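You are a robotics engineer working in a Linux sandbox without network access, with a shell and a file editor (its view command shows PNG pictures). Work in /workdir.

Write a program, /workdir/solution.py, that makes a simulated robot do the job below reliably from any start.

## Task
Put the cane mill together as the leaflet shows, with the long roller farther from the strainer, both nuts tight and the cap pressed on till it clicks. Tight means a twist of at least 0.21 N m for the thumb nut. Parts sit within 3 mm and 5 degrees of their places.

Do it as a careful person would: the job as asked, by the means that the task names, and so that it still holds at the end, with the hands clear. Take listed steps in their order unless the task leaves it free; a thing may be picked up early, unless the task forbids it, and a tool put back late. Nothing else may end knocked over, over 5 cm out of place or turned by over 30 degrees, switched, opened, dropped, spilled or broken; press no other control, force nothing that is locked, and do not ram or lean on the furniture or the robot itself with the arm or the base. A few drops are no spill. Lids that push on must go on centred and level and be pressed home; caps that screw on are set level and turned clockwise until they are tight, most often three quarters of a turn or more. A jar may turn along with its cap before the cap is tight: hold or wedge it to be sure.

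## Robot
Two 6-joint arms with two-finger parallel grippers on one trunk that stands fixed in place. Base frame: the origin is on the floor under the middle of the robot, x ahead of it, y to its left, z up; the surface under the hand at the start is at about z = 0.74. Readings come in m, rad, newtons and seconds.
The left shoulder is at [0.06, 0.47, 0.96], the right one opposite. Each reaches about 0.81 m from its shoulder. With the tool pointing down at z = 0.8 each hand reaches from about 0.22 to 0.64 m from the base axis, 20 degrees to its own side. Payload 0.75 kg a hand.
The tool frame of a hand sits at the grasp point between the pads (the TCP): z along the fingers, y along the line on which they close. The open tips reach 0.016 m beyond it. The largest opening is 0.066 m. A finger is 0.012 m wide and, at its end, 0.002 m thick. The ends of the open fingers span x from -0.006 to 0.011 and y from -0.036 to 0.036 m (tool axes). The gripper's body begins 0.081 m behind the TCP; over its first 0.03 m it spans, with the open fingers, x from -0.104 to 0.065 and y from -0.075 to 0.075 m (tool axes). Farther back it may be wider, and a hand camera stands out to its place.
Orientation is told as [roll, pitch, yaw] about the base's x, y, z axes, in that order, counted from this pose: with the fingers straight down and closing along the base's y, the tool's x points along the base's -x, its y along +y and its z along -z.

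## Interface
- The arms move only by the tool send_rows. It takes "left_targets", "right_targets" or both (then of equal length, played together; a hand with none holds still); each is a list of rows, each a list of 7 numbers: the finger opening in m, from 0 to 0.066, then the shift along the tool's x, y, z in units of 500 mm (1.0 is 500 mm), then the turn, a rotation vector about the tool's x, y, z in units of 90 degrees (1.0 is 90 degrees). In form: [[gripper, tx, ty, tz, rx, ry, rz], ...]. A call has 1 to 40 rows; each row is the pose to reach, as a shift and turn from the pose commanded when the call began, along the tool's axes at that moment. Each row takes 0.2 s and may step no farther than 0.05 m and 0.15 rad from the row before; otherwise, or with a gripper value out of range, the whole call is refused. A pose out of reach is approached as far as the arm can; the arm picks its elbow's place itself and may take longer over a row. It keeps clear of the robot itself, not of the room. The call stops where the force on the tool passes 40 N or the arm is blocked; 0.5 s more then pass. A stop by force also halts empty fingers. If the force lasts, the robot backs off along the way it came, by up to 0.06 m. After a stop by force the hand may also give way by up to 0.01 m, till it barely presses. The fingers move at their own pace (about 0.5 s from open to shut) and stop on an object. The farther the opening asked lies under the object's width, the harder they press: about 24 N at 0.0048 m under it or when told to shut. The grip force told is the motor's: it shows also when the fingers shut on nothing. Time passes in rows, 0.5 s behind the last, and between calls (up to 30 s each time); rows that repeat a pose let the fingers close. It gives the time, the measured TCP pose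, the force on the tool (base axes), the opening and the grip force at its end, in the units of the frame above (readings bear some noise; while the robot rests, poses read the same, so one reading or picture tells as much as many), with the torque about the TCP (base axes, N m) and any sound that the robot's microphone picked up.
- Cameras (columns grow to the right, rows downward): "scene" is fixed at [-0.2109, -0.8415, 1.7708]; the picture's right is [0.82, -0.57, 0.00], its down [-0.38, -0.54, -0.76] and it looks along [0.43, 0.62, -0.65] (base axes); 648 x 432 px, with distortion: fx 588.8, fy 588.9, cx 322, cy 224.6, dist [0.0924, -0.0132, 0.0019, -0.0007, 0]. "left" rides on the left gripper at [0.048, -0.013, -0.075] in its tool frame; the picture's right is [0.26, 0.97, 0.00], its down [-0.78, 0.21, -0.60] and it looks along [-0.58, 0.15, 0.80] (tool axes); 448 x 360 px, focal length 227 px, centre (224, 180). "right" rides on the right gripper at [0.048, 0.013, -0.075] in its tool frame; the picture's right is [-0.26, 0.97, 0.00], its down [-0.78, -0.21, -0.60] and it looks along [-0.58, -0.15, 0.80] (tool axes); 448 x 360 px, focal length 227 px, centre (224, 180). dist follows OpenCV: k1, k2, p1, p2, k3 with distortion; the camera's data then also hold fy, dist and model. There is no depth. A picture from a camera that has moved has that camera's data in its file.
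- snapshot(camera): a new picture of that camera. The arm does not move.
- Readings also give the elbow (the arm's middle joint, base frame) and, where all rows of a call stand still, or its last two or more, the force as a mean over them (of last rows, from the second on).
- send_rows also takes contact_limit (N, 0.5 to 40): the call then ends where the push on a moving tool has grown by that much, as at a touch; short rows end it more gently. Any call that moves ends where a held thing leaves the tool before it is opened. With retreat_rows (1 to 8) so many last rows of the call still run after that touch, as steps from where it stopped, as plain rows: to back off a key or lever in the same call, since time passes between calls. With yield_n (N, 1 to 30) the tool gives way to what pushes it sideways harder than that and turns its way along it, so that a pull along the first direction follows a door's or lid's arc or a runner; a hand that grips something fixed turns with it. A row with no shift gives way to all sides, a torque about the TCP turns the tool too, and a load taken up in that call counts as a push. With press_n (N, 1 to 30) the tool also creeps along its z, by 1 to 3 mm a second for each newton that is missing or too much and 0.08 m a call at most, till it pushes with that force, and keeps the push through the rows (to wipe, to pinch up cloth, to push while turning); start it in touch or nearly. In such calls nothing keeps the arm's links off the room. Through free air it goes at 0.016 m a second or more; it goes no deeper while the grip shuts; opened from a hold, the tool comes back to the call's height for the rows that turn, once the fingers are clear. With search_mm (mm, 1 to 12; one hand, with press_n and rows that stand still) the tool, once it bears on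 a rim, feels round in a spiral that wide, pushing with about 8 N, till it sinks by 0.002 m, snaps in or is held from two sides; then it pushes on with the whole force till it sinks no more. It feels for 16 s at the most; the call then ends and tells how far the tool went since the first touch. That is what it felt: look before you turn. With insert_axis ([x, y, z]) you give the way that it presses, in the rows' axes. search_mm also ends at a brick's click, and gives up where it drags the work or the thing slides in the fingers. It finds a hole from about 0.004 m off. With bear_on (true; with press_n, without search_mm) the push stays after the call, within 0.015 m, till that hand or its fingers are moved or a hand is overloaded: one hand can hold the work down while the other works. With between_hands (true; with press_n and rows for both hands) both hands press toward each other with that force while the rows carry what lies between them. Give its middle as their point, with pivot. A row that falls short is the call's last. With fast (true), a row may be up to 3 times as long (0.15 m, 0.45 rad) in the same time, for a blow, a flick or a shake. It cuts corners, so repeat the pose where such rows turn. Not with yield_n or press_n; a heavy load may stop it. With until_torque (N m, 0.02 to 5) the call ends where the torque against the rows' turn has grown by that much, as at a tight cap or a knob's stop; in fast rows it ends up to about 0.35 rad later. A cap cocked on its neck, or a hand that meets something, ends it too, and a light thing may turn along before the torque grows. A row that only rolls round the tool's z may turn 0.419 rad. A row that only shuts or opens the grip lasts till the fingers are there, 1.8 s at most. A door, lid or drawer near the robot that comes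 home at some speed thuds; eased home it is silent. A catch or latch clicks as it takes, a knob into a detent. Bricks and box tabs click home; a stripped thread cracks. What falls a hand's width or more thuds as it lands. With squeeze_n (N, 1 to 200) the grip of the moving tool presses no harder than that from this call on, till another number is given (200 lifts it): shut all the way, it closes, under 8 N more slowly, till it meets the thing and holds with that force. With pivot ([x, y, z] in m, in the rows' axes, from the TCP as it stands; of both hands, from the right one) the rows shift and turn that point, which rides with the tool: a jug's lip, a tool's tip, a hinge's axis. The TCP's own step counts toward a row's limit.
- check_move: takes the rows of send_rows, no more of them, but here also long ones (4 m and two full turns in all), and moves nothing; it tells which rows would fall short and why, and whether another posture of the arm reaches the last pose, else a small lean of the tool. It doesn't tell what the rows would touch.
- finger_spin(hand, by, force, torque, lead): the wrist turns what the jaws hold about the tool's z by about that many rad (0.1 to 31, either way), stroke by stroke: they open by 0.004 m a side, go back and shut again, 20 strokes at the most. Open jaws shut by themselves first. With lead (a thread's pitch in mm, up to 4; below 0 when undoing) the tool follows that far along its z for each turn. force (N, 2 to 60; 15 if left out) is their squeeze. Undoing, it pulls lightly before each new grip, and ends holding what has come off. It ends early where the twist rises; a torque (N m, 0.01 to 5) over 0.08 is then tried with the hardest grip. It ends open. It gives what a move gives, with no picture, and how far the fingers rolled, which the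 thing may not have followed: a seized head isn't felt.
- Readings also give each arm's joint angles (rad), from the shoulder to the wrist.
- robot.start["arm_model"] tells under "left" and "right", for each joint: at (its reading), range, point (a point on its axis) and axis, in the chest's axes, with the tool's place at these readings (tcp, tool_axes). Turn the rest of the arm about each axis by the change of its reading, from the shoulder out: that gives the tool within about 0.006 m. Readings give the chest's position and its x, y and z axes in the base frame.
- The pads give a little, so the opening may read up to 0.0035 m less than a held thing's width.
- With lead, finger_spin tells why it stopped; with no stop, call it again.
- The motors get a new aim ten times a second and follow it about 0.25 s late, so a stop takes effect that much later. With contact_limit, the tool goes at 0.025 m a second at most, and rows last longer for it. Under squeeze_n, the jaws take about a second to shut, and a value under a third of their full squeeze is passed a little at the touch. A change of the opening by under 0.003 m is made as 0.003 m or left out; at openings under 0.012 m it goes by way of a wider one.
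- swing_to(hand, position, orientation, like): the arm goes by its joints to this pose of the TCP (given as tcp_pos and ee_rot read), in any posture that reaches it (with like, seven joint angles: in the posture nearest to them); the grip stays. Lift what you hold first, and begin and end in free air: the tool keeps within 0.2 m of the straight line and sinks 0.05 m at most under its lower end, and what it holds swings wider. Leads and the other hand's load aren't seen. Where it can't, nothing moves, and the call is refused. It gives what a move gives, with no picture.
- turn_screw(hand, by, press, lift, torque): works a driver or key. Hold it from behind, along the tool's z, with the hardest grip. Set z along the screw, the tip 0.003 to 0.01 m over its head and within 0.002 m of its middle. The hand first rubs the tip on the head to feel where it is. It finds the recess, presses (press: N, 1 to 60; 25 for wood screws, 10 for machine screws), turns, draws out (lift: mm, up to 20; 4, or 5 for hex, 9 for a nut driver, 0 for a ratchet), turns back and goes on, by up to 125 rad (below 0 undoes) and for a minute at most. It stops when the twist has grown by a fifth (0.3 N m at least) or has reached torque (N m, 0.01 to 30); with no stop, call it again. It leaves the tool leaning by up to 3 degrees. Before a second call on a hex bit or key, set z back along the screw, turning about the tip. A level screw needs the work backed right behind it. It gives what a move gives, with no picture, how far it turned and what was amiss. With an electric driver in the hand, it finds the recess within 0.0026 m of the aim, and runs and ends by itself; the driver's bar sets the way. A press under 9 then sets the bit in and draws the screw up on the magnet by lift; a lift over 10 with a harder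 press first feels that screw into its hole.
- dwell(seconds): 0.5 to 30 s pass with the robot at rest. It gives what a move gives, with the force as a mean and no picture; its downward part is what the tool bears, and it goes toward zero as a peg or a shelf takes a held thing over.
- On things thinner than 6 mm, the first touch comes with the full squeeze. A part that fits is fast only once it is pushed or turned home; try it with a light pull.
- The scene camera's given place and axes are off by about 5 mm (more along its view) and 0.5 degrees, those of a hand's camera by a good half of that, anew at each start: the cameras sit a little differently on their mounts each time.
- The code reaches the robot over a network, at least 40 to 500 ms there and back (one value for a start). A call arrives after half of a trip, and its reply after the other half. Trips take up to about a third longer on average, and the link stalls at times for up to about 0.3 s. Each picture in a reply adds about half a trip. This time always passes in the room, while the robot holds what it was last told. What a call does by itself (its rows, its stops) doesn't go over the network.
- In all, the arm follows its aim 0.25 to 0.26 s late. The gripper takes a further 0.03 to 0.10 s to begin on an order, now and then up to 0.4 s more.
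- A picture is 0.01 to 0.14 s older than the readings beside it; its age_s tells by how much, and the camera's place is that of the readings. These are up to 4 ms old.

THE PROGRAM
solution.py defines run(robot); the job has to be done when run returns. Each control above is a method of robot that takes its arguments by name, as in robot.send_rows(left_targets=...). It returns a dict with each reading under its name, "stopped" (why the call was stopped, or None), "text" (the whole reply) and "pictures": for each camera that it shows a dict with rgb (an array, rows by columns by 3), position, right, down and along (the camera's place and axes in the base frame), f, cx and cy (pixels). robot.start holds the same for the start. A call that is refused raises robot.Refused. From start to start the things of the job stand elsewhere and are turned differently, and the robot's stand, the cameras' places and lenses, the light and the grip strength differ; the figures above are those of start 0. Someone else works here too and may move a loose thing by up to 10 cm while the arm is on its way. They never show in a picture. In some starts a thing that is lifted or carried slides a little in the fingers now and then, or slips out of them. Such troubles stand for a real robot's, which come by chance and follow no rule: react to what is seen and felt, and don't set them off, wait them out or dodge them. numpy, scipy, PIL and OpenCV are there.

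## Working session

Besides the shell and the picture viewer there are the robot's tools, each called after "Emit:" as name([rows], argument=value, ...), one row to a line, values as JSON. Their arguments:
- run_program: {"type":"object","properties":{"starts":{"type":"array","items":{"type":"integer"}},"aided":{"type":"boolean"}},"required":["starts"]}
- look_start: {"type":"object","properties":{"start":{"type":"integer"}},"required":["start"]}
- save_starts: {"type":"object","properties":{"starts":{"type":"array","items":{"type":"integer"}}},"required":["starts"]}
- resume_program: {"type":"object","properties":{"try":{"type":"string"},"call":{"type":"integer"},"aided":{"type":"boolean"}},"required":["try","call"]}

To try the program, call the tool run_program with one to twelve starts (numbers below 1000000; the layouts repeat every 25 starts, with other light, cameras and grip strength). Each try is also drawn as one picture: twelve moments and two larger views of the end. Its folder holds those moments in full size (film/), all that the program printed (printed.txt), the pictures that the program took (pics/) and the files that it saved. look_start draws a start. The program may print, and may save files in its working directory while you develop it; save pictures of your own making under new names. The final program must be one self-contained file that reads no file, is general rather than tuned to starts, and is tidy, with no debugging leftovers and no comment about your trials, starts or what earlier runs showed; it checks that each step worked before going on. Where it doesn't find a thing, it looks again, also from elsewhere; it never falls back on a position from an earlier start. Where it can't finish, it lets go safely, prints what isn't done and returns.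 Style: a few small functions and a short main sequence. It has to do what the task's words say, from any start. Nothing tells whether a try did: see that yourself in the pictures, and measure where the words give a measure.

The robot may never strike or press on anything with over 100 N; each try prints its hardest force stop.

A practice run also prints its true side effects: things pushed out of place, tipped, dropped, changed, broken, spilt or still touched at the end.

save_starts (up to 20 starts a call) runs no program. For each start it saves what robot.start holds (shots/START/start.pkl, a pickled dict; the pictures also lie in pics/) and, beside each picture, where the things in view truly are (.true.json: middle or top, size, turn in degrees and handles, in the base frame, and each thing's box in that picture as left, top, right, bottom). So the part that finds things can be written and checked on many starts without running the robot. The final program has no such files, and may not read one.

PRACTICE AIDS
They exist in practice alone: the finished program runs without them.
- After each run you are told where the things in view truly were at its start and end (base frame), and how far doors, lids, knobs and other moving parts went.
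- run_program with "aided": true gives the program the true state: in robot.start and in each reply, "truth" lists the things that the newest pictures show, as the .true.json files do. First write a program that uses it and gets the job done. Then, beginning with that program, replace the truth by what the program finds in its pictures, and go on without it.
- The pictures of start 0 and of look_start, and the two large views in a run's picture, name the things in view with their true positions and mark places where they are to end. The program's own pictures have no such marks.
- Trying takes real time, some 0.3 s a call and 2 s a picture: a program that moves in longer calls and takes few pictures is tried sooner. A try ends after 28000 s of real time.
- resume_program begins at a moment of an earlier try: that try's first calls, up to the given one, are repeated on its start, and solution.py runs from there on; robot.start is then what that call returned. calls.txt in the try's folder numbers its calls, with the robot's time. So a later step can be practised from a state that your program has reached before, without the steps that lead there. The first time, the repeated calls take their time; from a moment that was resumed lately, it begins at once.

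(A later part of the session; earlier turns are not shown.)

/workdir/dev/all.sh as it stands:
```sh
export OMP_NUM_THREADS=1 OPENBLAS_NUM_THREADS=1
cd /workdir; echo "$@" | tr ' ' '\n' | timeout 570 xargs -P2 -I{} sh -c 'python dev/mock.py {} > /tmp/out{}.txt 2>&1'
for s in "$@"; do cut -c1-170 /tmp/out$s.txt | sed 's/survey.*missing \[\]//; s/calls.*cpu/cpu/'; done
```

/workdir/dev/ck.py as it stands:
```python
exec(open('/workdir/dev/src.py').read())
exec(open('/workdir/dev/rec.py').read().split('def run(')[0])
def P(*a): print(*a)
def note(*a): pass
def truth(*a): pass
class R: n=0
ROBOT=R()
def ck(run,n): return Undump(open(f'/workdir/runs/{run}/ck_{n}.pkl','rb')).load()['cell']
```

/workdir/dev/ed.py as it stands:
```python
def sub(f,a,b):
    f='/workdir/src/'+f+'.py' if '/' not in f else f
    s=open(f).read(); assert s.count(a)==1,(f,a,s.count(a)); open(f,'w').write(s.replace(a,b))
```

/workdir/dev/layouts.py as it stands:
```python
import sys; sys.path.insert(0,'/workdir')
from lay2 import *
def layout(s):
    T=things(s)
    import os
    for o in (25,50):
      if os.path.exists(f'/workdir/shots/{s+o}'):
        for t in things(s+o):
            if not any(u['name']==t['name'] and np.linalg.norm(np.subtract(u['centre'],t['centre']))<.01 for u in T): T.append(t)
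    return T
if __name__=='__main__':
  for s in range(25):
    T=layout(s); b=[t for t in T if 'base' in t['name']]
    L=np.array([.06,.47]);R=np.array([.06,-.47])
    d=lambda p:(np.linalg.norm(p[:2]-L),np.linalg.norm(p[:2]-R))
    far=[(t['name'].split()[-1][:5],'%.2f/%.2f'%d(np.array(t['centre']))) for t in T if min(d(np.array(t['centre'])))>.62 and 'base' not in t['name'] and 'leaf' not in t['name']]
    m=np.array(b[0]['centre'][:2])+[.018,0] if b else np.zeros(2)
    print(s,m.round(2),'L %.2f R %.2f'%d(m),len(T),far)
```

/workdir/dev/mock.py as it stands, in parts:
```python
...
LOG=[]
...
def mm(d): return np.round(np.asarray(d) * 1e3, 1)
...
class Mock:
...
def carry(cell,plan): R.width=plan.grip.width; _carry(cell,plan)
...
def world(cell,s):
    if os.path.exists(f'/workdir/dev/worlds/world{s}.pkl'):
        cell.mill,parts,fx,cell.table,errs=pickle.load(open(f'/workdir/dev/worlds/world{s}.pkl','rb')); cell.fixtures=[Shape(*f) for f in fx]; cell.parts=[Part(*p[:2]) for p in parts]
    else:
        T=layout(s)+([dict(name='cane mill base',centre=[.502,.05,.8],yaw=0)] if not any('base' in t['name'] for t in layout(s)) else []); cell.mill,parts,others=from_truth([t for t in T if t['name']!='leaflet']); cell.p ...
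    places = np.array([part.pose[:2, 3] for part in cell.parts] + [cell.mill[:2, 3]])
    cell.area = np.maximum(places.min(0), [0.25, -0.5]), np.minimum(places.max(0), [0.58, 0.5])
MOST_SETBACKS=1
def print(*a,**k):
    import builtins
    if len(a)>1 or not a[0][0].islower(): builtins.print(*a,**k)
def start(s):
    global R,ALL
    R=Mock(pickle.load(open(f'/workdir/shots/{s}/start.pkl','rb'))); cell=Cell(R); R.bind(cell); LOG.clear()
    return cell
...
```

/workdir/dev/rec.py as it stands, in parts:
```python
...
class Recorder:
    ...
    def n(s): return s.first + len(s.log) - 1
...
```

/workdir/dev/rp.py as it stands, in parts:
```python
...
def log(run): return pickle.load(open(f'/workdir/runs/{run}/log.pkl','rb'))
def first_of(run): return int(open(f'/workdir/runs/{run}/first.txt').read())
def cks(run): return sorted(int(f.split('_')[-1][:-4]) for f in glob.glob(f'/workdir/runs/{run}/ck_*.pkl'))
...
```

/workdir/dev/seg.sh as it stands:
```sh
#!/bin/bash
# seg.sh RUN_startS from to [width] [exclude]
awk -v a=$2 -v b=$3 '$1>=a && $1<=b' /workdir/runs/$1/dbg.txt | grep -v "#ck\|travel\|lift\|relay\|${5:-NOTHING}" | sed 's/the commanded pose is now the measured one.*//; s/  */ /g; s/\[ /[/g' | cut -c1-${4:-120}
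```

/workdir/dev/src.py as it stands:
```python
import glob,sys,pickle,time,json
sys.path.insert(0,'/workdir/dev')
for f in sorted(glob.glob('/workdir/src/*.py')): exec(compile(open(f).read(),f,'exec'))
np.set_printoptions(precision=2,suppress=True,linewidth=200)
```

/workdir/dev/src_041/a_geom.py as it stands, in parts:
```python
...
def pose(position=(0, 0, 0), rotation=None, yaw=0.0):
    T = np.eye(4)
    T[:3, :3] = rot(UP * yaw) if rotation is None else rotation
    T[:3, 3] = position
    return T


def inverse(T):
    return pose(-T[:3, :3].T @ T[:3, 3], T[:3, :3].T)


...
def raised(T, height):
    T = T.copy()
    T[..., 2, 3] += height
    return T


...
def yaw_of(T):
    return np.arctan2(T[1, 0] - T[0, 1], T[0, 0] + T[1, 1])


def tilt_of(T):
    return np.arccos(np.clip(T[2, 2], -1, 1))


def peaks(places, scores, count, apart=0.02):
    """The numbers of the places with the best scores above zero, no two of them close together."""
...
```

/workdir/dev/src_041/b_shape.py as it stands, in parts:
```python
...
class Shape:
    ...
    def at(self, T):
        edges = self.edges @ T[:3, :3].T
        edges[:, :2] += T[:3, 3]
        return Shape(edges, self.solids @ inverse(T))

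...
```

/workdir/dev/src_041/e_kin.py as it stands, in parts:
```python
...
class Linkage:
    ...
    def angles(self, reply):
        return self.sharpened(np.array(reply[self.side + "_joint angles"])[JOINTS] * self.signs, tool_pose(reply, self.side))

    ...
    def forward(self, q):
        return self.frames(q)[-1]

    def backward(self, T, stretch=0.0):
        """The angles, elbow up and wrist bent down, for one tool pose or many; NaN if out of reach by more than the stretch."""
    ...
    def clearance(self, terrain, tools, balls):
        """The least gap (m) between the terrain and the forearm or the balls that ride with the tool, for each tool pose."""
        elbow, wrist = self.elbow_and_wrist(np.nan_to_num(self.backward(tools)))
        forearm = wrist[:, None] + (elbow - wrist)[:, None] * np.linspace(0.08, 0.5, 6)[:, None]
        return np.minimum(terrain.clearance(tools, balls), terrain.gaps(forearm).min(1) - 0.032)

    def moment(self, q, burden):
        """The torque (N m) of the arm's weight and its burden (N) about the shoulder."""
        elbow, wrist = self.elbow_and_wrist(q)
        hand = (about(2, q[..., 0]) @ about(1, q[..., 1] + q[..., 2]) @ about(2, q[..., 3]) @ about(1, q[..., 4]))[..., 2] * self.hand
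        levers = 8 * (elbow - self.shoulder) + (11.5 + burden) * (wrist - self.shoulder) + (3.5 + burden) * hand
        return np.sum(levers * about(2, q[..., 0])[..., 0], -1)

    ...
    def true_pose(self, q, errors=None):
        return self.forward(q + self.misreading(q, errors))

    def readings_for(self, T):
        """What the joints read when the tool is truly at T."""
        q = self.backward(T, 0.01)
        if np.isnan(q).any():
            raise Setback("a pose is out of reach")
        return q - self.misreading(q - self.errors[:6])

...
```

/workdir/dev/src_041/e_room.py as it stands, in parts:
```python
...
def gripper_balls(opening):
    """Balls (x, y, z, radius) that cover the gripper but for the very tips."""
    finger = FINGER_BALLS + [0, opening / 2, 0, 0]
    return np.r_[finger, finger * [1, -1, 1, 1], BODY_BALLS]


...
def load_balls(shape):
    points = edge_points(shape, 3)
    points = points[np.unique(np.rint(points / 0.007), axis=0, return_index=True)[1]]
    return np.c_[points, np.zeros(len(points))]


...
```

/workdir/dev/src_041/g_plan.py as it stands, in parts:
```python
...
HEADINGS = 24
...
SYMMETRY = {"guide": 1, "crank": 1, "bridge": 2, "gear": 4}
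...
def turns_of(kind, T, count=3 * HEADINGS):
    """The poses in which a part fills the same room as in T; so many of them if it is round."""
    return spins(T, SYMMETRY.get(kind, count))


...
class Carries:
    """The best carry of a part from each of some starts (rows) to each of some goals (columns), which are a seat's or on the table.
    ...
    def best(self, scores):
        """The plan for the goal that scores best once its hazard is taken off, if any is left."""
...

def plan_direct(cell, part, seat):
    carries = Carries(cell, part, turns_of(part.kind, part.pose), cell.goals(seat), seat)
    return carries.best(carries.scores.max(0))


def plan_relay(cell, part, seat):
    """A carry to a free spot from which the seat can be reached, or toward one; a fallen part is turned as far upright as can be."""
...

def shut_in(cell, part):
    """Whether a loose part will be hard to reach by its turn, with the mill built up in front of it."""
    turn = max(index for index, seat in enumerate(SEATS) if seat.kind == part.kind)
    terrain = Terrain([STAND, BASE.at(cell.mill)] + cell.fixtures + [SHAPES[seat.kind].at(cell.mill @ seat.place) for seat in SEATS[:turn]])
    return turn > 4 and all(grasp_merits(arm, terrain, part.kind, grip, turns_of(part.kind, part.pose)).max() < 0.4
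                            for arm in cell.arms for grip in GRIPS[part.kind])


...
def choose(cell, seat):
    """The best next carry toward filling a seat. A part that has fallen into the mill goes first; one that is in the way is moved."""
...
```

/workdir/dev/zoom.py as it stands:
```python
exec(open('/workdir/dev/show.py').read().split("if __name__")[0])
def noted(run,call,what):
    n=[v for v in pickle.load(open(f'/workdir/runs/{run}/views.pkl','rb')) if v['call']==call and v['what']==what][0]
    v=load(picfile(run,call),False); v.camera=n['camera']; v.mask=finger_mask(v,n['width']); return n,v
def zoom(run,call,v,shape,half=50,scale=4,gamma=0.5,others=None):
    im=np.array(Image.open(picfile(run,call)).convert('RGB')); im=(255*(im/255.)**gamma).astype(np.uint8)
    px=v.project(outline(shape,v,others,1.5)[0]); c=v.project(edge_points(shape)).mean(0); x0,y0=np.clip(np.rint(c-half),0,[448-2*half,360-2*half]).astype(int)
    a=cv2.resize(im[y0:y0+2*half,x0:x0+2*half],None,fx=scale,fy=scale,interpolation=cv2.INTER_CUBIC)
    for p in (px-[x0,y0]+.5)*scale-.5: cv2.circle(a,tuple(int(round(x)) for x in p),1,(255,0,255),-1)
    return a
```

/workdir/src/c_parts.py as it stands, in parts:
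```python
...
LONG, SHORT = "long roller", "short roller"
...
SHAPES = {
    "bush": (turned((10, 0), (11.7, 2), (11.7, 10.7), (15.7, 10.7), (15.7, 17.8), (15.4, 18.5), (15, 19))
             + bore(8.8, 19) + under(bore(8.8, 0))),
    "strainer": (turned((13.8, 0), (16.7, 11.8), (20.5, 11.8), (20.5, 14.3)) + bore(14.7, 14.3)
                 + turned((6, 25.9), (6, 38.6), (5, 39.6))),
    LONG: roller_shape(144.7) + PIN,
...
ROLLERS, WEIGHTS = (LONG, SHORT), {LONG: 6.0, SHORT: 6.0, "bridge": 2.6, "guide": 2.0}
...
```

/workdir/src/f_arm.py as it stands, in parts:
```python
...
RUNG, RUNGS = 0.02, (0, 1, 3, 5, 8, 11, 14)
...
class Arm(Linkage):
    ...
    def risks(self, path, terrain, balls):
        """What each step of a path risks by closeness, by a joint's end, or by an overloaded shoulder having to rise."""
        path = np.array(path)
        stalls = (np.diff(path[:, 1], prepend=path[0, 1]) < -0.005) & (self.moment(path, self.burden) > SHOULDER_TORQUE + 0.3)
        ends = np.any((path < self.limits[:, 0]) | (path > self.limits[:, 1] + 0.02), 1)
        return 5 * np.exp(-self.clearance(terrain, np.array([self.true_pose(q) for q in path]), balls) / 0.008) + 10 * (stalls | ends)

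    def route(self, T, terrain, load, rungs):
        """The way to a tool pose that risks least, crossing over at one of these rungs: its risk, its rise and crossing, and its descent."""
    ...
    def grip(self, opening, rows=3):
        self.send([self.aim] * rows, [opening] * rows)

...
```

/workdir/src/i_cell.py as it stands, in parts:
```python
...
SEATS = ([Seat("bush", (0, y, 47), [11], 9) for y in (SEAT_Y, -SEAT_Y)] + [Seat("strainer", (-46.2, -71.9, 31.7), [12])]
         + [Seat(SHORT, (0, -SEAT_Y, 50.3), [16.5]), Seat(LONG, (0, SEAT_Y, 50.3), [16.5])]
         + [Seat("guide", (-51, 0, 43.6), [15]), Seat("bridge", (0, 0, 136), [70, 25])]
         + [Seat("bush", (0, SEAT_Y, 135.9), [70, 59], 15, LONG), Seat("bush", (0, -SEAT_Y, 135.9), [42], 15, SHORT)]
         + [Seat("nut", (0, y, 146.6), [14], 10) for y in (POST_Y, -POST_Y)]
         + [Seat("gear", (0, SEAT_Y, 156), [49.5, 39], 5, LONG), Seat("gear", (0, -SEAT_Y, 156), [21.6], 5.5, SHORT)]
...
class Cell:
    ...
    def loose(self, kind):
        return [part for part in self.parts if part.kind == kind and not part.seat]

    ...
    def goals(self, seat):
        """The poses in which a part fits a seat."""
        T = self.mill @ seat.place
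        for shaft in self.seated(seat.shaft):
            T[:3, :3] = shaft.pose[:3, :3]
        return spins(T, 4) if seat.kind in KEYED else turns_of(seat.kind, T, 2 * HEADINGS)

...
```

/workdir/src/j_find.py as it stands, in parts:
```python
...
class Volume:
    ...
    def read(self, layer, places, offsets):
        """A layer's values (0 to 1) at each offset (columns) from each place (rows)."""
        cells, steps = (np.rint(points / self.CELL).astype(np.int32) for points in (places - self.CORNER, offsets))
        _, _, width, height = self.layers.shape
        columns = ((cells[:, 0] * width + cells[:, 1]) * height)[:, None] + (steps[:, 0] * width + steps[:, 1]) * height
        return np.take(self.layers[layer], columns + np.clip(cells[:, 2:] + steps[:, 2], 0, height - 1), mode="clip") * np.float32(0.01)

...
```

```bash
cd /workdir; cat > dev/t10.py <<'E'
exec(open('/workdir/dev/mock.py').read().split("if __name__")[0])
s,k=int(sys.argv[1]),int(sys.argv[2]); cell=start(s); world(cell,s); ALL=list(cell.parts)
for seat in SEATS[:k]:
    if cell.loose(seat.kind): p=cell.loose(seat.kind)[0]; p.pose,p.seat=cell.goals(seat)[0],seat
seat=SEATS[int(sys.argv[3]) if len(sys.argv)>3 else k]; part=cell.loose(seat.kind)[0]
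if len(sys.argv)>4: part.pose=pose([float(sys.argv[4]),float(sys.argv[5]),.74],yaw=float(sys.argv[6]))
print('mill',mm(cell.mill[:2,3]),'part',mm(part.pose[:3,3]),np.degrees(yaw_of(part.pose)).round())
_h=Carries.hazard; n=[0]
def hazard(self,plan):
    h=_h(self,plan); n[0]+=1
    if n[0]<7:
        g=copy.copy(plan.arm); g.burden,g.width,g.q=WEIGHTS[plan.part.kind],plan.grip.width,plan.arm.readings_for(plan.start@plan.tool)
        end=raised(plan.goal@plan.tool,self.seat.rise if self.seat else 0); load=SHAPES[plan.part.kind].at(inverse(plan.tool))
        r,across,down=g.route(end,self.terrain,load,RUNGS[1:]); path=np.array([g.q]+across+down); balls=np.r_[gripper_balls(g.width),load_balls(load)]
        cl=g.clearance(self.terrain,np.array([g.true_pose(q) for q in path]),balls); M=g.moment(path,g.burden)
        print(plan.arm.side,'score %.2f hazard %.2f w %.0f'%(plan.score,h,plan.grip.width*1e3),'tilt',round(180-np.degrees(tilt_of(plan.start@plan.tool))),'goal',mm(plan.goal[:2,3]),'q0',g.q.round(2).tolist(),'\n  M',M.round(1)[::2],'\n  cl',mm(cl)[::2].round(),'\n  risk',g.risks(path,self.terrain,balls).round()[::2],'\n  el',(path[::2,2]*100).round())
    return h
Carries.hazard=hazard
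p=plan_direct(cell,part,seat); print('direct',p and p.score); n[0]=4
p=plan_relay(cell,part,seat); print('relay',p and p.score,LOG[-1])
E
python dev/t10.py 13 5 5 .5655 .177 0 | cut -c1-220 | head -30; python dev/t10.py 20 0 5| cut -c1-220;  python dev/t10.py 24 6| cut -c1-220
```

```text
mill [470. -50.] part [565.5 177.  740. ] 0.0
left score 1.29 hazard 0.23 w 52 tilt 80 goal [419. -50.] q0 [-0.75, 0.88, 1.7, 2.23, 1.01, -2.7] 
  M [8.7 8.7 8.5 8.5 8.7 8.8 8.9 9.  9.  9.1 9.1 9.1 9.1 9.1 9.2 9.5 9.7 9.7 9.8 9.9 9.9] 
  cl [  0.  41.  42.  48.  54.  53.  55.  62.  54.  54.  72.  95. 120. 148. 127.  90.  55.  28.  23.  10.  10.] 
  risk [5. 0. 0. 0. 0. 0. 0. 0. 0. 0. 0. 0. 0. 0. 0. 0. 0. 0. 0. 1. 1.] 
  el [170. 172. 172. 168. 160. 152. 144. 136. 129. 121. 113. 105.  97.  89.  89.  89.  94. 102. 106. 109. 109.]
direct 1.0577584222982432
left score 1.24 hazard 0.02 w 52 tilt 20 goal [565.5 177. ] q0 [-0.58, 0.82, 1.13, 0.24, 0.91, -0.69] 
  M [ 9.7  9.6  9.6  9.6  9.7  9.7  9.8  9.8  9.8  9.8  9.9  9.9  9.9  9.9  9.9  9.8  9.8  9.8  9.8  9.8  9.9 10.  10. ] 
  cl [  0.  40.  61.  64.  66.  68.  71.  73.  75.  78.  59.  60.  85.  87.  90.  92.  94.  97.  99. 101.  81.  40.   0.] 
  risk [5. 0. 0. 0. 0. 0. 0. 0. 0. 0. 0. 0. 0. 0. 0. 0. 0. 0. 0. 0. 0. 0. 5.] 
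  el [113. 109. 105. 104. 102. 100.  98.  96.  94.  93.  91.  89.  87.  85.  83.  82.  80.  78.  76.  74.  74.  78.  84.]
left score 1.24 hazard 0.02 w 52 tilt 28 goal [564.5 177. ] q0 [-0.6, 0.76, 1.29, 0.41, 0.73, -0.86] 
  M [9.4 9.2 9.3 9.3 9.3 9.4 9.4 9.4 9.4 9.4 9.4 9.4 9.4 9.4 9.4 9.4 9.4 9.3 9.4 9.4 9.5] 
  cl [  0.  44.  47.  50.  54.  57.  61.  64.  68.  71.  75.  78.  82.  86.  89.  93.  96. 100.  80.  40.   0.] 
  risk [5. 0. 0. 0. 0. 0. 0. 0. 0. 0. 0. 0. 0. 0. 0. 0. 0. 0. 0. 0. 5.] 
  el [129. 128. 127. 125. 124. 123. 122. 120. 119. 118. 117. 116. 114. 113. 112. 111. 109. 108. 112. 117. 120.]
relay 0.8970007057727245  relay 0 1373 first 1.50 onward 1.02 (np.float64(1.23), array([563. , 175.5]))
mill [520.  50.] part [664.  76. 740.] 0.0
direct None
left score 0.99 hazard 2924.91 w 52 tilt 62 goal [404. -91.] q0 [-0.74, 1.2, 0.68, 1.18, 0.7, -1.48] 
  M [11.  11.2 11.2 11.2 11.1 11.  10.9 10.8 10.8 10.8 10.6] 
  cl [  0.  41.  72.  44.   2. -54.  17.  36.  36.  17.   0.] 
  risk [   5.    0.    0.    0.    4. 4330.    1.    0.    0.    1.    5.] 
  el [68. 52. 40. 40. 40. 40. 40. 40. 40. 51. 67.]
relay None  relay 0 313 first 0.15 onward 1.36 None
mill [519.5 -47.4] part [680.3 122.8 740.6] 162.0
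direct None
left score 1.01 hazard 3.56 w 33 tilt 47 goal [ 314.2 -211.3] q0 [-0.56, 1.13, 0.92, 0.57, 0.35, -0.72] 
  M [11.2 11.4 11.6 11.6 11.6 11.7 11.7 11.7 11.7 11.7 11.7 11.7 11.7 11.5 11.4] 
  cl [  0.  45.  78. 121. 131.  22.  -5. -11.  10.  40.  47.  46.  31.  23.   0.] 
  risk [ 5.  0.  0.  0.  0.  0. 10. 21.  1.  0.  0.  0.  0.  0.  5.] 
  el [92. 76. 60. 44. 40. 40. 40. 40. 40. 40. 40. 41. 57. 73. 79.]
left score 1.00 hazard 85.71 w 33 tilt 47 goal [314.2  58.7] q0 [-0.56, 1.13, 0.92, 0.57, 0.35, -0.72] 
  M [11.2 11.4 11.6 11.6 11.6 11.7 11.7 11.7 11.7 11.7 11.6 11.6 11.5 11.5 11.4 11.3 11.2 11.1 10.9 10.8 10.7 10.6 10.4 10.3 10.2 10.2 10.2 10.2 10.1  9.9] 
  cl [  0.  45.  78. 121. 131. 113.  70.  53.  35.  24.  13. -29.   7. -35. -28.   3. -21. -26.  -7.   1.  13.  25.  42.  57.  71.  77.  77.  52.  27.   8.] 
  risk [  5.   0.   0.   0.   0.   0.   0.   0.   0.   0.   1. 181.   2. 381. 172.   3.  68. 135.  12.   5.   1.   0.   0.   0.   0.   0.   0.   0.   0.   2.] 
  el [92. 76. 60. 44. 40. 40. 40. 40. 40. 40. 40. 40. 40. 40. 40. 40. 40. 40. 40. 40. 40. 40. 40. 40. 40. 40. 40. 52. 63. 79.]
relay None  relay 0 287 first 0.31 onward 1.09 None
```

```bash
cd /workdir; grep -n "WEIGHTS =" dev/src_041/c_parts.py; for r in runs/0{39,41}_start*; do grep -A14 -E "===== (guide|bridge)" $r/dbg.txt | grep -E "=====|lift moment|STOPPED|SETBACK" | cut -c1-110 | tr '\n' ' ' | sed -e 's/score [0-9.]* //g; s/ t [0-9.]* / /g; s/[0-9]* ===== /\n   /g' | sed "1s/^/$(basename $r)/" ; echo; done | grep -v '^$' | cut -c1-200
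```

```text
63:ROLLERS, WEIGHTS = (LONG, SHORT), {LONG: 6.0, SHORT: 6.0, "bridge": 2.6}
039_start0
   guide right seat w 52.0 from [264.6 -49.8 740.5] tilts [41, 41] 407  lift moment 6.0 
   bridge left seat w 48.0 from [452.3 291.9 740.4] tilts [28, 28] 437  lift moment 6.4 
039_start1
   guide left seat w 52.0 from [357.6  55.5 739.2] tilts [80, 80] 265  lift moment 6.9 272 SETBACK the mill is not where it was 
   guide left seat w 52.0 from [487.3 182.7 740. ] tilts [80, 80] 304  lift moment 6.6 
   bridge left seat w 48.0 from [428.7 433.8 740. ] tilts [40, 40] 351  lift moment 4.6 
039_start2
   guide left seat w 52.0 from [377.9  57.4 740.9] tilts [28, 28] 291  lift moment 7.3 
   bridge left seat w 48.0 from [431.3 286.  739.1] tilts [41, 41] 318 SETBACK the bridge is not where it was 
   bridge left seat w 48.0 from [370.6 341.3 739.2] tilts [41, 41] 346  lift moment 5.1 
039_start21
   guide left seat w 52.0 from [363.7 144.7 741. ] tilts [42, 41] 541  lift moment 8.3 
   bridge left RELAY w 48.0 from [566.  404.8 738.3] tilts [1, 0] 567  lift moment 8.0 
   bridge right seat w 48.0 from [360.3 135.3 740. ] tilts [28, 28] 589  lift moment 9.4 592 STOPPED stopped in row 7 (right hand): the arm was blocked; the commanded pose is now the measured one 592 
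   bridge right seat w 48.0 from [359.7 -45.1 740. ] tilts [28, 28] 628  lift moment 7.3 
041_start1
   guide left seat w 52.0 from [357.6  54.1 739.9] tilts [70, 70] 286  lift moment 6.8 
   bridge left seat w 48.0 from [428.6 433.3 740.9] tilts [40, 40] 340  lift moment 8.6 
041_start10
   guide left seat w 52.0 from [294.7 426.5 740. ] tilts [41, 41] 347  lift moment 4.2 
   bridge left seat w 48.0 from [407.5 319.4 740.7] tilts [20, 20] 377  lift moment 6.6 
041_start14
   guide right seat w 52.0 from [363.1 -15.3 740.4] tilts [47, 47] 269  lift moment 8.7 
   bridge left seat w 48.0 from [377.2 165.6 739.1] tilts [41, 41] 302  lift moment 7.3 
041_start15
   guide right seat w 52.0 from [295.3  29.8 739.8] tilts [70, 70] 286  lift moment 7.3 
   bridge left seat w 48.0 from [443.  217.9 740.5] tilts [41, 41] 320  lift moment 9.3 
041_start16
   guide left seat w 52.0 from [209.9 210.1 740.5] tilts [20, 20] 302  lift moment 4.0 
   bridge left seat w 48.0 from [375.9 462.5 739.1] tilts [0, 0] 332  lift moment 5.8 
041_start17
   guide left seat w 52.0 from [268.3  73.1 739.2] tilts [36, 35] 360  lift moment 5.8 
   bridge left seat w 48.0 from [379.3 245.7 737.4] tilts [20, 20] 399  lift moment 7.8 
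041_start20
   guide left RELAY w 52.0 from [665.3  84.4 740.5] tilts [65, 65] 97  lift moment 9.5 100 STOPPED stopped in row 4 (left hand): the arm was blocked; the commanded pose is now the measured one ['st 10
   guide left seat w 52.0 from [ 407.7 -128.3  740. ] tilts [70, 70] 302  lift moment 9.1 
   bridge left seat w 48.0 from [485.6 310.1 741.3] tilts [35, 35] 331  lift moment 8.7 
041_start22
   guide right seat w 52.0 from [ 446.2 -100.6  738.1] tilts [70, 70] 439  lift moment 6.9 
   bridge left RELAY w 33.0 from [485.  333.5 735.1] tilts [0, 0] 494  lift moment 8.1 
   bridge left seat w 48.0 from [469.2 350.4 740. ] tilts [28, 28] 514  lift moment 7.6 
041_start24
   guide left seat w 52.0 from [444.4 368.3 740.7] tilts [60, 60] 284  lift moment 4.7 
   bridge left RELAY w 33.0 from [679.4 122.1 741. ] tilts [47, 47] 306 STOPPED stopped in row 20 (left hand): the arm was blocked; the commanded pose is now the measured one ['s 306 SETBACK stopped i
   bridge left RELAY w 33.0 from [679.4 122.1 741. ] tilts [47, 47] 318 STOPPED stopped in row 8 (left hand): the arm was blocked; the commanded pose is now the measured one ['le 318 SETBACK stopped i
   bridge left RELAY w 33.0 from [679.4 122.1 741. ] tilts [47, 47] 330 STOPPED stopped in row 7 (left hand): the arm was blocked; the commanded pose is now the measured one ['le 330 SETBACK stopped i
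   bridge left RELAY w 33.0 from [679.4 122.1 741. ] tilts [47, 47] 342 STOPPED stopped in row 8 (left hand): the arm was blocked; the commanded pose is now the measured one ['le 342 SETBACK stopped i
   bridge left RELAY w 33.0 from [679.4 122.1 741. ] tilts [47, 47] 354 STOPPED stopped in row 8 (left hand): the arm was blocked; the commanded pose is now the measured one ['le 354 SETBACK stopped i
041_start7
   guide right seat w 52.0 from [ 292.9 -162.4  740.6] tilts [35, 35] 238  lift moment 4.8 
   bridge left seat w 48.0 from [495.5 425.5 740.2] tilts [41, 41] 271  lift moment 9.4 
041_start8
   guide left seat w 52.0 from [301.6 499.5 738.9] tilts [35, 35] 274  lift moment 3.0 
   bridge left seat w 48.0 from [510.2 544.5 741.7] tilts [0, 0] 302  lift moment 8.4 
```

```bash
cd /workdir; cat dev/top.py; python dev/top.py 20:guide 24:bridge 19:bridge 13:guide >/dev/null; dev/seg.sh 041_start20 94 125 160 "hand \[|TRUTH"
```

```text
exec(open('/workdir/dev/mock.py').read().split("if __name__")[0])
exec(open('/workdir/dev/cal.py').read().split('def sheet')[1].split('def shapefit')[0].join(['def sheet','']))
def top(cell,label,marks=()):
    g=Terrain(cell.fixtures+cell.shapes()).ground; im=cv2.applyColorMap(np.clip((g-TABLE_Z)**.5*550,0,255).astype(np.uint8),cv2.COLORMAP_TURBO); im[g<TABLE_Z+.001]=255
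    px=lambda p:(int((p[1]+.72)/.0015),int((p[0]-.05)/.0015))
    for a in cell.arms:
        for r in (.6,.7): cv2.circle(im,px(a.shoulder),int(r/.0015),(160,160,160),1)
    for m in marks: cv2.circle(im,px(m),22,(0,0,255),2)
    im=im[100:500,110:850][::-1,::-1].copy(); cv2.putText(im,label,(5,20),0,.7,(0,0,0),2); return im
if __name__=='__main__':
    ims=[]
    for a in sys.argv[1:]:
        s,k=a.split(':'); cell=start(int(s)); world(cell,int(s)); ims.append(top(cell,a,[p.pose[:3,3] for p in cell.parts if p.kind.startswith(k)]))
    sheet(ims,2)
95 see [-0. -0. 0.1 2. -0.9 -7.7] f 0.74
96 grasp err [0.9 0.5 -0.3 5.6 13.1 0.3]
96 TRUTH [0.666, 0.076, 0.78] -90.0 0 [0.74, 0.82]
99 hand [0.6 0.5 1.4 -12.1 -8.8 -4.2] f 0.69 w 51.4
99 goal merit 1.29
100 STOPPED stopped in row 4 (left hand): the arm was blocked; 
100 SETBACK stopped in row 4 (left hand): the arm was blocked; 
100 goal merit 1.29
103 hand [-2. -1.6 4.2 37.8 -54.8 -9.2] f 0.69 w 51.6
105 put down [407.2 -128.6 740. ] [0.5 0.3 -0.7 1.5 -4.1 4.8]
122 recheck mill [0.2 -0.5 1.4 0.2 0.3 -3. ] f 0.58 1498
122 ===== bush left seat score 1.58 w 31.5 from [344.4 467.6 740.3] tilts [20, 20] t 362.9
```

View /workdir/v/a.png

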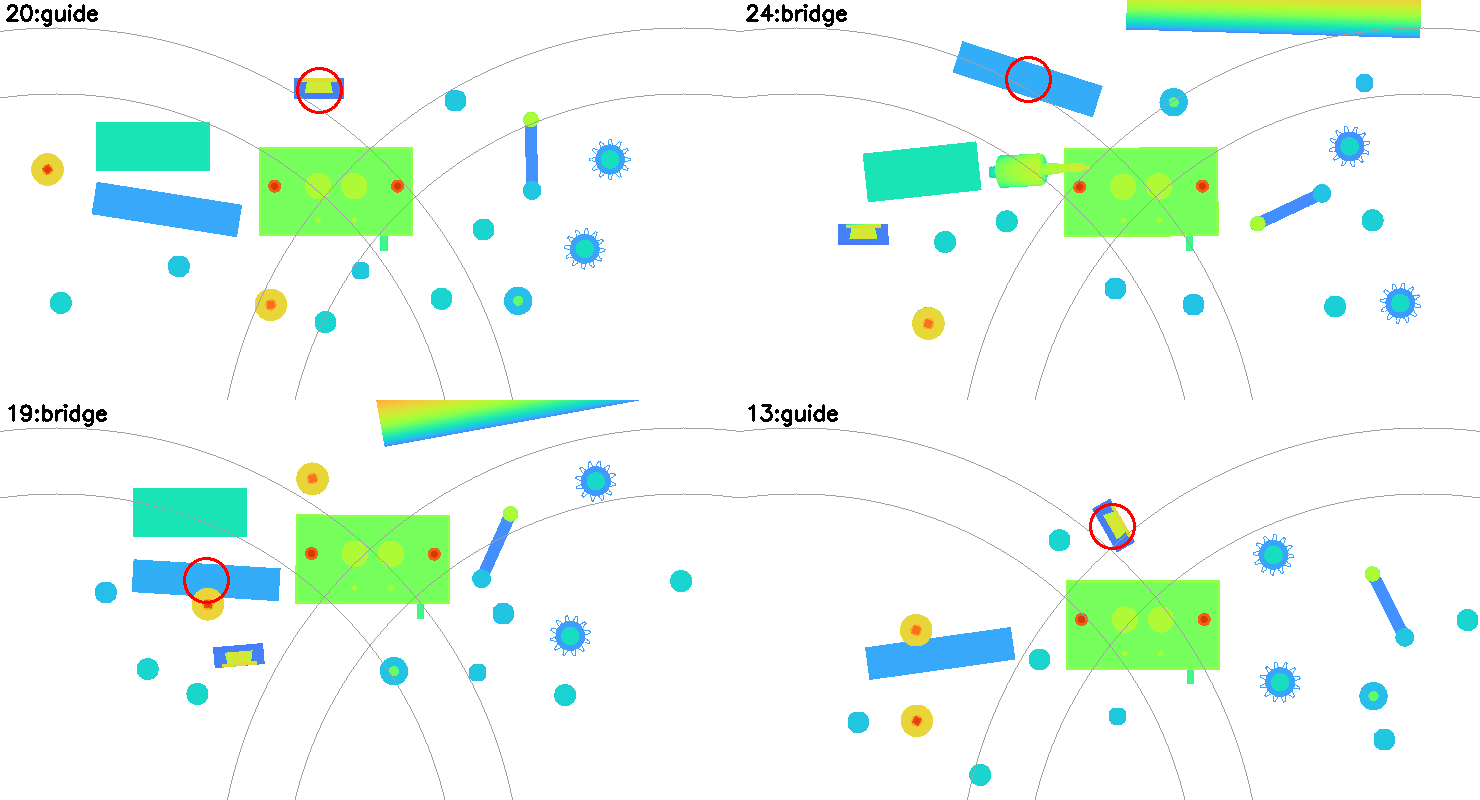

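```bash
cd /workdir; cat > dev/lim.py <<'E'
exec(open('/workdir/dev/rp.py').read())
def P(*a): pass
import re
for run in sys.argv[1:]:
    cell=ck(run,cks(run)[0]); L=log(run); f0=first_of(run); txt=open(f'/workdir/runs/{run}/dbg.txt').read()
    heads=[(int(m[1]),m[2]) for m in re.finditer(r'^(\d+) +===== (short roller|long roller|\w+)',txt,re.M)]
    last={}; out=[]
    for n,(name,kw,r) in enumerate(L,f0):
        if name!='send_rows' or 'left_tcp_pos' not in r: continue
        arm=cell.arms['right_targets' in kw]; q=arm.angles(r); q0=last.get(arm.side); last[arm.side]=q
        kind=([k for c,k in heads if c<n] or [''])[-1]; held=kw[arm.side+'_targets'][-1][0]==0 and r[arm.side+'_gripper_width']>.002
        w={'guide':2.,'bridge':2.6,LONG:6.,SHORT:6.}.get(kind,0)*held
        if q0 is None: continue
        M0,M1=arm.moment(q0,w),arm.moment(q,w)
        if (q[1]<q0[1]-.01 and M1>9.6) or 'blocked' in str(r['stopped']): out.append('%d:%s%s w%.0f M %.1f>%.1f sh %.2f>%.2f%s'%(n,arm.side[0],kind[:2],w,M0,M1,q0[1],q[1],' BLOCK el %.2f'%q[2] if r['stopped'] else ''))
    print(run,' | '.join(out[:7]))
E
python dev/lim.py $(cd runs; ls -d 041_start* 039_start*) 2>&1 | cut -c1-330
```

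```text
Traceback (most recent call last):
  File "/workdir/dev/lim.py", line 5, in <module>
    cell=ck(run,cks(run)[0]); L=log(run); f0=first_of(run); txt=open(f'/workdir/runs/{run}/dbg.txt').read()
                                             ~~~~~~~~^^^^^
  File "<string>", line 5, in first_of
FileNotFoundError: [Errno 2] No such file or directory: '/workdir/runs/039_start0/first.txt'
```

```bash
cd /workdir; f=$(cat runs/041_start1/first.txt); for r in runs/039_start*; do echo $f > $r/first.txt; done; python dev/lim.py $(cd runs; ls -d 041_start* 039_start{0,1,2,21}) 2>&1 | cut -c1-330
```

```text
039_start0 359:lsh w6 M 12.3>12.4 sh 0.81>0.78 | 441:lbr w3 M 9.9>10.2 sh 0.82>0.80
039_start1 239:llo w6 M 9.0>10.7 sh 0.53>0.52 | 356:lbr w3 M 10.4>10.5 sh 0.88>0.86
039_start2 200:rsh w6 M 11.8>11.8 sh 1.09>1.06 | 218:rsh w6 M 12.4>12.6 sh 0.94>0.88 | 300:lgu w2 M 10.4>10.1 sh 1.01>0.88 | 351:lbr w3 M 10.4>10.4 sh 0.85>0.82 | 480:rbu w0 M 8.0>8.3 sh 0.61>0.77 BLOCK el 0.90 | 498:rbu w0 M 8.4>8.4 sh 0.83>0.83 BLOCK el 0.83 | 577:rbu w0 M 8.7>8.6 sh 0.88>0.82 BLOCK el 0.42
039_start21 544:lgu w2 M 9.1>10.0 sh 0.92>0.74 | 590:rbr w3 M 11.2>11.1 sh 1.14>1.09 | 592:rbr w3 M 11.1>11.1 sh 1.09>1.06 BLOCK el 0.67
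041_start1 343:lbr w3 M 8.4>9.7 sh 0.83>0.69
041_start10 219:lsh w6 M 9.2>10.0 sh 0.53>0.41
041_start14 270:rgu w2 M 9.7>9.7 sh 1.02>0.97 | 272:rgu w2 M 9.7>10.0 sh 0.97>0.76 | 887:rge w0 M 9.2>9.0 sh 1.01>0.98 BLOCK el 0.39
041_start15 205:lsh w6 M 13.4>13.0 sh 0.95>0.94 | 323:lbr w3 M 9.1>10.0 sh 0.90>0.64
041_start16 
041_start17 
041_start20 98:lgu w2 M 11.0>10.9 sh 1.18>1.14 | 100:lgu w2 M 10.9>10.9 sh 1.14>1.13 BLOCK el 0.80 | 101:lgu w2 M 10.9>10.2 sh 1.13>0.77 | 303:lgu w2 M 10.5>10.4 sh 1.09>1.01
041_start22 291:llo w6 M 12.2>12.5 sh 0.95>0.94 BLOCK el 0.47 | 293:llo w6 M 12.9>13.0 sh 1.04>1.06 BLOCK el 0.49 | 295:llo w6 M 13.2>13.2 sh 1.15>1.12 | 297:llo w6 M 13.2>13.1 sh 1.12>1.09 | 298:llo w6 M 13.1>13.1 sh 1.09>1.07 | 326:llo w6 M 12.4>12.6 sh 1.01>1.01 BLOCK el 0.49 | 330:llo w6 M 12.9>12.9 sh 1.10>1.08
041_start24 235:llo w6 M 12.0>10.9 sh 1.19>1.16 | 237:llo w6 M 10.9>10.8 sh 1.16>1.14 | 306:lbr w0 M 9.3>9.5 sh 1.09>1.16 BLOCK el 0.02 | 318:lbr w0 M 9.6>9.7 sh 1.25>1.25 BLOCK el 0.03 | 330:lbr w0 M 9.6>9.7 sh 1.25>1.25 BLOCK el 0.03 | 342:lbr w0 M 9.6>9.7 sh 1.25>1.25 BLOCK el 0.03 | 354:lbr w0 M 9.6>9.7 sh 1.25>1.25 BLOCK el
041_start3 380:llo w6 M 13.0>13.1 sh 1.07>1.08 BLOCK el 0.47 | 382:llo w6 M 13.1>13.1 sh 1.14>1.12 | 384:llo w6 M 13.1>13.0 sh 1.12>1.07 | 385:llo w6 M 13.0>13.0 sh 1.07>1.05 | 416:llo w6 M 12.4>12.8 sh 0.81>0.87 BLOCK el 0.56 | 420:llo w6 M 12.8>12.5 sh 0.93>0.88 | 451:llo w6 M 13.2>13.0 sh 0.99>1.00 BLOCK el 0.86
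041_start7 274:lbr w3 M 9.3>9.9 sh 0.97>0.67
041_start8 
```

```bash
cd /workdir; python - <<'E'
import sys; sys.path.insert(0,'dev')
from ed import sub
s=open('src/g_plan.py').read()
a=s.index('def plan_direct('); b=s.index('def shut_in(')
s=s[:a]+'''def plan_direct(cell, part, seat, start=None):
    carries = Carries(cell, part, turns_of(part.kind, part.pose if start is None else start), cell.goals(seat), seat)
    return carries.best(carries.scores.max(0))


def plan_stopover(cell, part, seat, spots, onward, handy):
    """The best carry to one of these spots, by how well the seat is reached from there, or how near it is to a handy place."""
    carries = Carries(cell, part, turns_of(part.kind, part.pose), spots)
    first = carries.scores.max(0)
    away = np.linalg.norm(spots[:, None, :2, 3] - handy, axis=2).min(1) + 0.1 * np.linalg.norm(spots[:, :2, 3] - part.pose[:2, 3], axis=1)
    for _ in range(8):
        scores = 0.3 * np.minimum(first, 0.8) + 0.7 * np.clip(onward, 0, 1) * np.clip(10 * first, 0, 1) + 0.3 * np.exp(-away / 0.15)
        if not (plan := carries.best(scores * (first > 0))):
            return None
        gaps = np.linalg.norm((spots - plan.goal) * [0.1, 0.1, 0.1, 1], axis=(1, 2))
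        spot, sequel = gaps.argmin(), plan_direct(cell, part, seat, plan.goal)
        P(' relay', len(spots), 'first %.2f onward %.2f' % (first[spot], onward[spot]), 'sequel %.2f' % (sequel.score if sequel else 0), round(plan.score, 2), mm(plan.goal[:2, 3]))  # dbg
        if onward[spot] < (sequel.score if sequel else 0) + 0.4:
            break
        onward = np.where(gaps < 0.1, np.minimum(onward, sequel.score if sequel else 0), onward)
    return plan._replace(score=max(0.75 * min(first[spot], onward[spot], plan.score), 0.02 * plan.score))


def plan_relay(cell, part, seat):
    """A carry to a free spot from which the seat can be reached, or toward one; a fallen part is turned as far upright as can be."""
    handy, count = (), SYMMETRY.get(part.kind, HEADINGS)
    for tilt in (0, 90, 105, 180) if tilt_of(part.pose) > 0.5 else (0,):
        spots = cell.spots(part, np.radians(tilt))
        if not len(spots):
            continue
        onward = Carries(cell, part, spots, cell.goals(seat), seat).scores.max(1)
        if tilt == 0:
            alike = np.c_[spots[:, :2, 3], np.rint(np.arctan2(spots[:, 1, 0], spots[:, 0, 0]) * HEADINGS / (2 * np.pi)) % (HEADINGS // count)]
            groups = np.unique(alike, axis=0, return_inverse=True)[1].ravel()
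            onward = ndimage.maximum(onward, groups, np.arange(groups.max() + 1))[groups]
            handy = np.unique(spots[onward > 0.7 * onward.max(), :2, 3], axis=0)
        if len(handy) and (plan := plan_stopover(cell, part, seat, spots, onward, handy)):
            return plan
    return None


'''+s[b:]
open('src/g_plan.py','w').write(s)
sub('l_survey','[0.58, 0.5]','[0.67, 0.5]')
sub('/workdir/dev/mock.py','[0.58, 0.5]','[0.67, 0.5]')
E
sh dev/all.sh 13 20 24 2 12 21; grep -h " relay" /tmp/mock{13,20,24}.txt | head -30
```

```text
## 13  sim 1792 cpu 60 MB 258
   ===== guide left RELAY score 0.61 w 52.0 from [610.   -4.3 740. ] tilts [60, 60] t 585
## 20  sim 1920 cpu 46 MB 257
   ===== guide left RELAY score 0.00 w 52.0 from [664.  76. 740.] tilts [60, 60] t 235
   ===== guide left RELAY score 0.91 w 52.0 from [631.8 451.3 740. ] tilts [0, 0] t 620
## 24  FAILED bridge sim 1831 cpu 58 MB 261
   ===== long roller left RELAY score 0.23 w 47.5 from [540.8 178.1 755.8] tilts [11, 80] t 511
   SETBACK no bridge is within reach @guide left seat scor
## 2  sim 2071 cpu 65 MB 262
   ===== short roller right RELAY score 0.59 w 15.6 from [640.1 -35.8 741. ] tilts [47, 47] t 457
   !! close -3.2 8 12 @short roller right s
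   SETBACK the short roller does not go down @short roller right s
## 12  sim 1845 cpu 59 MB 260
   ===== long roller left RELAY score 0.87 w 47.5 from [676.5 146.5 739.2] tilts [48, 48] t 538
   ===== guide left RELAY score 0.68 w 4.0 from [639.1  53.  741.1] tilts [41, 41] t 647
## 21  sim 1930 cpu 55 MB 260
   !! limit [-0.8  0.8  0.8 -0.1  2.2 -0.1] @guide left seat scor
   ===== bridge left RELAY score 0.67 w 48.0 from [567.7 404.5 736.5] tilts [0, 0] t 626
 relay 1382 first 0.89 onward 1.02 sequel 0.00 1.17 [521.  131.8]
 relay 1382 first 0.82 onward 1.24 sequel 1.05 1.15 [521.4 356.4]
 relay 391 first 0.03 onward -1.00 sequel 0.00 0.14 [631. 451.]
 relay 820 first 1.32 onward 1.34 sequel 1.13 1.21 [630.  447.2]
 relay 1224 first 0.30 onward 1.18 sequel 1.05 0.93 [629.2 328.7]
```

```bash
cd /workdir; grep -A40 "===== short roller right RELAY" /tmp/mock2.txt | cut -c1-150 | grep -v "hand\|see\|mill" | head -24; python - <<'E'
import sys; sys.argv=['x','24','6']
exec(open('/workdir/dev/t10.py').read().split("p=plan_direct")[0])
print(cell.area); spots=cell.spots(part,0); C=Carries(cell,part,turns_of(part.kind,part.pose),spots); f=C.scores.max(0)
for i in peaks(spots[:,:2,3],f,8,.05): print(mm(spots[i,:2,3]),round(np.degrees(yaw_of(spots[i]))),f[i].round(2))
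print([(w[1].side,w[2].width,round(180-np.degrees(tilt_of(part.pose@w[3]))),w[0].round(2)) for w in C.ways])
print(np.unique(mm(spots[spots[:,0,3]>.55][:,:2,3]).round(),axis=0).tolist())
E
```

```text
===== short roller right RELAY score 0.59 w 15.6 from [640.1 -35.8 741. ] tilts [47, 47] t 457
 travel risk 4.3 18 5
 grasp err [ 0.   0.   0.  -2.   2.2  1.4]
 lift moment 13.7
 goal merit 0.77
 travel risk 1.4 19 1
 put down [ 654.5 -115.9  740. ] [ 0.  -0.  -1.5  0.  -0.1 -0. ]
===== short roller right seat score 1.03 w 15.6 from [ 654.5 -115.9  740. ] tilts [41, 41] t 493
 travel risk 1.1 17 3
 grasp err [ 0.1  0.   0.  -2.8  3.6  0.9]
 lift moment 13.2
 goal merit 0.01
 travel risk 1.6 18 5
!! close -3.2 8 12
 centre [[-0.2, 0.1, 18.5]] [25.2  5.3 22.2]
 sink 13.5 [[0.3, -0.2, 10.8]] [-1.2 -1.4 -1.8]
 sink 3.5 [[2.3, 1.3, 11.5], [2.3, 1.3, 11.5], [2.3, 1.3, 11.5]] [  5.3 -14.5   7.6]
 sink 3.5 [[3.7, 1.3, 11.4], [4.3, 0.1, 10.8], [4.3, 0.1, 10.8]] [  0.1 -18.1  -0.5]
 sink 3.5 [[1.2, 2.1, 11.5], [-0.4, 1.4, 11.2], [-0.4, 1.4, 11.2]] [ 6.4 -9.3 17.8]
 sink 3.5 [[2.6, -0.1, 10.3], [3.2, -1.3, 9.6], [3.2, -1.3, 9.6]] [ -5.1 -16.8   5.1]
 sink 3.5 [[2.7, 2.6, 11.7], [2.7, 2.5, 11.7], [2.7, 2.6, 11.7]] [ 10.1 -14.4   3.7]
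 sink 3.5 [[1.1, 0.4, 10.6], [0.1, -1.5, 9.7], [0.1, -1.5, 9.7]] [ -5.  -12.   19.1]
 sink 3.5 [[4.7, 2.3, 11.5], [4.7, 2.3, 11.5], [4.7, 2.3, 11.5]] [  8.5 -14.8  -9.8]
SETBACK the short roller does not go down
mill [519.5 -47.4] part [680.3 122.8 740.6] 162.0Traceback (most recent call last):
  File "<stdin>", line 3, in <module>
  File "<string>", line 77, in print
AttributeError: 'numpy.ndarray' object has no attribute 'islower'
```

```bash
cd /workdir; sed -i 's/if len(a)>1 or not a\[0\]\[0\].islower()/if len(a)>1 or not isinstance(a[0],str) or not a[0][0].islower()/' dev/mock.py; cat > dev/t11.py <<'E'
exec(open('/workdir/dev/mock.py').read().split("if __name__")[0])
s,k=int(sys.argv[1]),int(sys.argv[2]); cell=start(s); world(cell,s); ALL=list(cell.parts)
for seat in SEATS[:k]:
    if cell.loose(seat.kind): p=cell.loose(seat.kind)[0]; p.pose,p.seat=cell.goals(seat)[0],seat
seat=SEATS[k]; part=cell.loose(seat.kind)[0]
if len(sys.argv)>3: part.pose=pose([float(sys.argv[3]),float(sys.argv[4]),.74])
_s=Mock.send_rows
def send(s,**k):
    r=_s(s,**k); a=cell.busy; P('   q',s.q[a.side].round(2).tolist(),mm(a.forward(s.q[a.side])[:3,3]),len(list(k.values())[0])); return r
Mock.send_rows=send
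plan=choose(cell,seat); print('first',plan.arm.backward(plan.start@plan.tool).round(2).tolist(),'goal',[plan.arm.backward(raised(plan.goal,h)@plan.tool).round(2).tolist() for h in (.07,0)])
try: carry(cell,plan)
except Setback as e: print('X',e)
print('LOG','\n'.join(l[:120] for l in LOG[:34] if not l.startswith((' see',' mill',' hand'))))
E
python dev/t11.py 2 3 .6545 -.1159;  python - <<'E'
import sys; sys.argv=['x','24','6']
exec(open('/workdir/dev/t10.py').read().split("p=plan_direct")[0])
print(cell.area,1); spots=cell.spots(part,0); C=Carries(cell,part,turns_of(part.kind,part.pose),spots); f=C.scores.max(0)
for i in peaks(spots[:,:2,3],f,8,.05): print(mm(spots[i,:2,3]),round(np.degrees(yaw_of(spots[i]))),f[i].round(2))
print([(w[1].side,w[2].width,round(180-np.degrees(tilt_of(part.pose@w[3]))),w[0].round(2)) for w in C.ways])
print(np.unique(mm(spots[spots[:,0,3]>.55][:,:2,3]).round(),axis=0).tolist())
E
```

```text
first [0.5, 0.93, 0.98, 0.26, 0.54, -0.37] goal [[0.58, 0.96, 0.51, 0.65, 1.37, -1.17], [0.58, 0.97, 0.73, 0.69, 1.19, -1.32]]
LOG ===== short roller right seat score 1.03 w 15.6 from [ 654.5 -115.9  740. ] tilts [41, 41] t 0.0
 travel risk 0.5 22 1
   q [0.5, 0.82, 0.94, 0.2, 0.69, -0.31] [ 647.6 -120.9  917.3] 25
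   q [0.5, 0.84, 0.97, 0.22, 0.64, -0.33] [ 647.5 -120.9  897.3] 5
   q [0.5, 0.91, 0.98, 0.25, 0.56, -0.36] [ 651.1 -119.   853.7] 6
   q [0.5, 0.93, 0.98, 0.25, 0.55, -0.37] [ 651.1 -118.8  841.7] 8
 grasp err [ 0.1  0.   0.  -2.6  3.6  1.8]
   q [0.5, 0.93, 0.98, 0.25, 0.55, -0.37] [ 651.1 -118.8  841.7] 4
 lift moment 13.2
   q [0.5, 0.93, 0.82, 0.2, 0.7, -0.31] [ 661.8 -113.   888.2] 6
 goal merit 0.57
 travel risk 2.3 22 5
   q [0.58, 0.93, 0.4, 0.65, 1.51, -1.12] [ 509.7  -31.5 1012.1] 31
   q [0.58, 0.97, 0.61, 0.67, 1.32, -1.28] [521.2 -24.2 928.5] 12
   q [0.58, 0.99, 0.61, 0.68, 1.29, -1.28] [524.  -22.  917.4] 7
   q [0.58, 0.99, 0.61, 0.68, 1.29, -1.29] [524.1 -21.9 912.8] 5
   q [0.58, 1.0, 0.61, 0.68, 1.29, -1.29] [524.1 -21.8 910.9] 4
 centre [[0.0, -0.0, 20.8], [0.0, -0.0, 18.9]] [ 2.8  0.5 -1.4]
   q [0.58, 1.01, 0.61, 0.68, 1.29, -1.31] [524.1 -21.6 903. ] 6
 sink 13.5 [[-0.0, -0.0, 11.0]] [0.9 0.5 6.6]
   q [0.58, 1.01, 0.64, 0.69, 1.26, -1.33] [524.1 -21.7 893. ] 7
 sink 3.5 [[0.1, 0.0, 1.1]] [2.  0.3 2.4]
   q [0.58, 1.01, 0.64, 0.69, 1.26, -1.33] [524.1 -21.7 893. ] 3
   q [0.58, 0.99, 0.52, 0.69, 1.35, -1.25] [524.4 -18.3 942.8] 8
mill [519.5 -47.4] part [680.3 122.8 740.6] 162.0
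(array([ 0.3, -0.4]), array([0.7, 0.4])) 1
[314.2 103.7] 165 0.51
[ 314.2 -211.3] -75 0.31
[359.2 148.7] 105 0.26
[('left', 0.033, 41, array([-1. ,  0.3])), ('left', 0.033, 47, array([-1. ,  0.6]))]
[[584.0, -436.0], [584.0, 149.0], [629.0, -211.0], [629.0, -166.0], [629.0, -121.0], [629.0, -76.0], [629.0, -31.0], [629.0, 14.0], [629.0, 59.0], [629.0, 149.0], [629.0, 194.0], [629.0, 239.0], [629.0, 284.0], [629.0, 329.0]]
```

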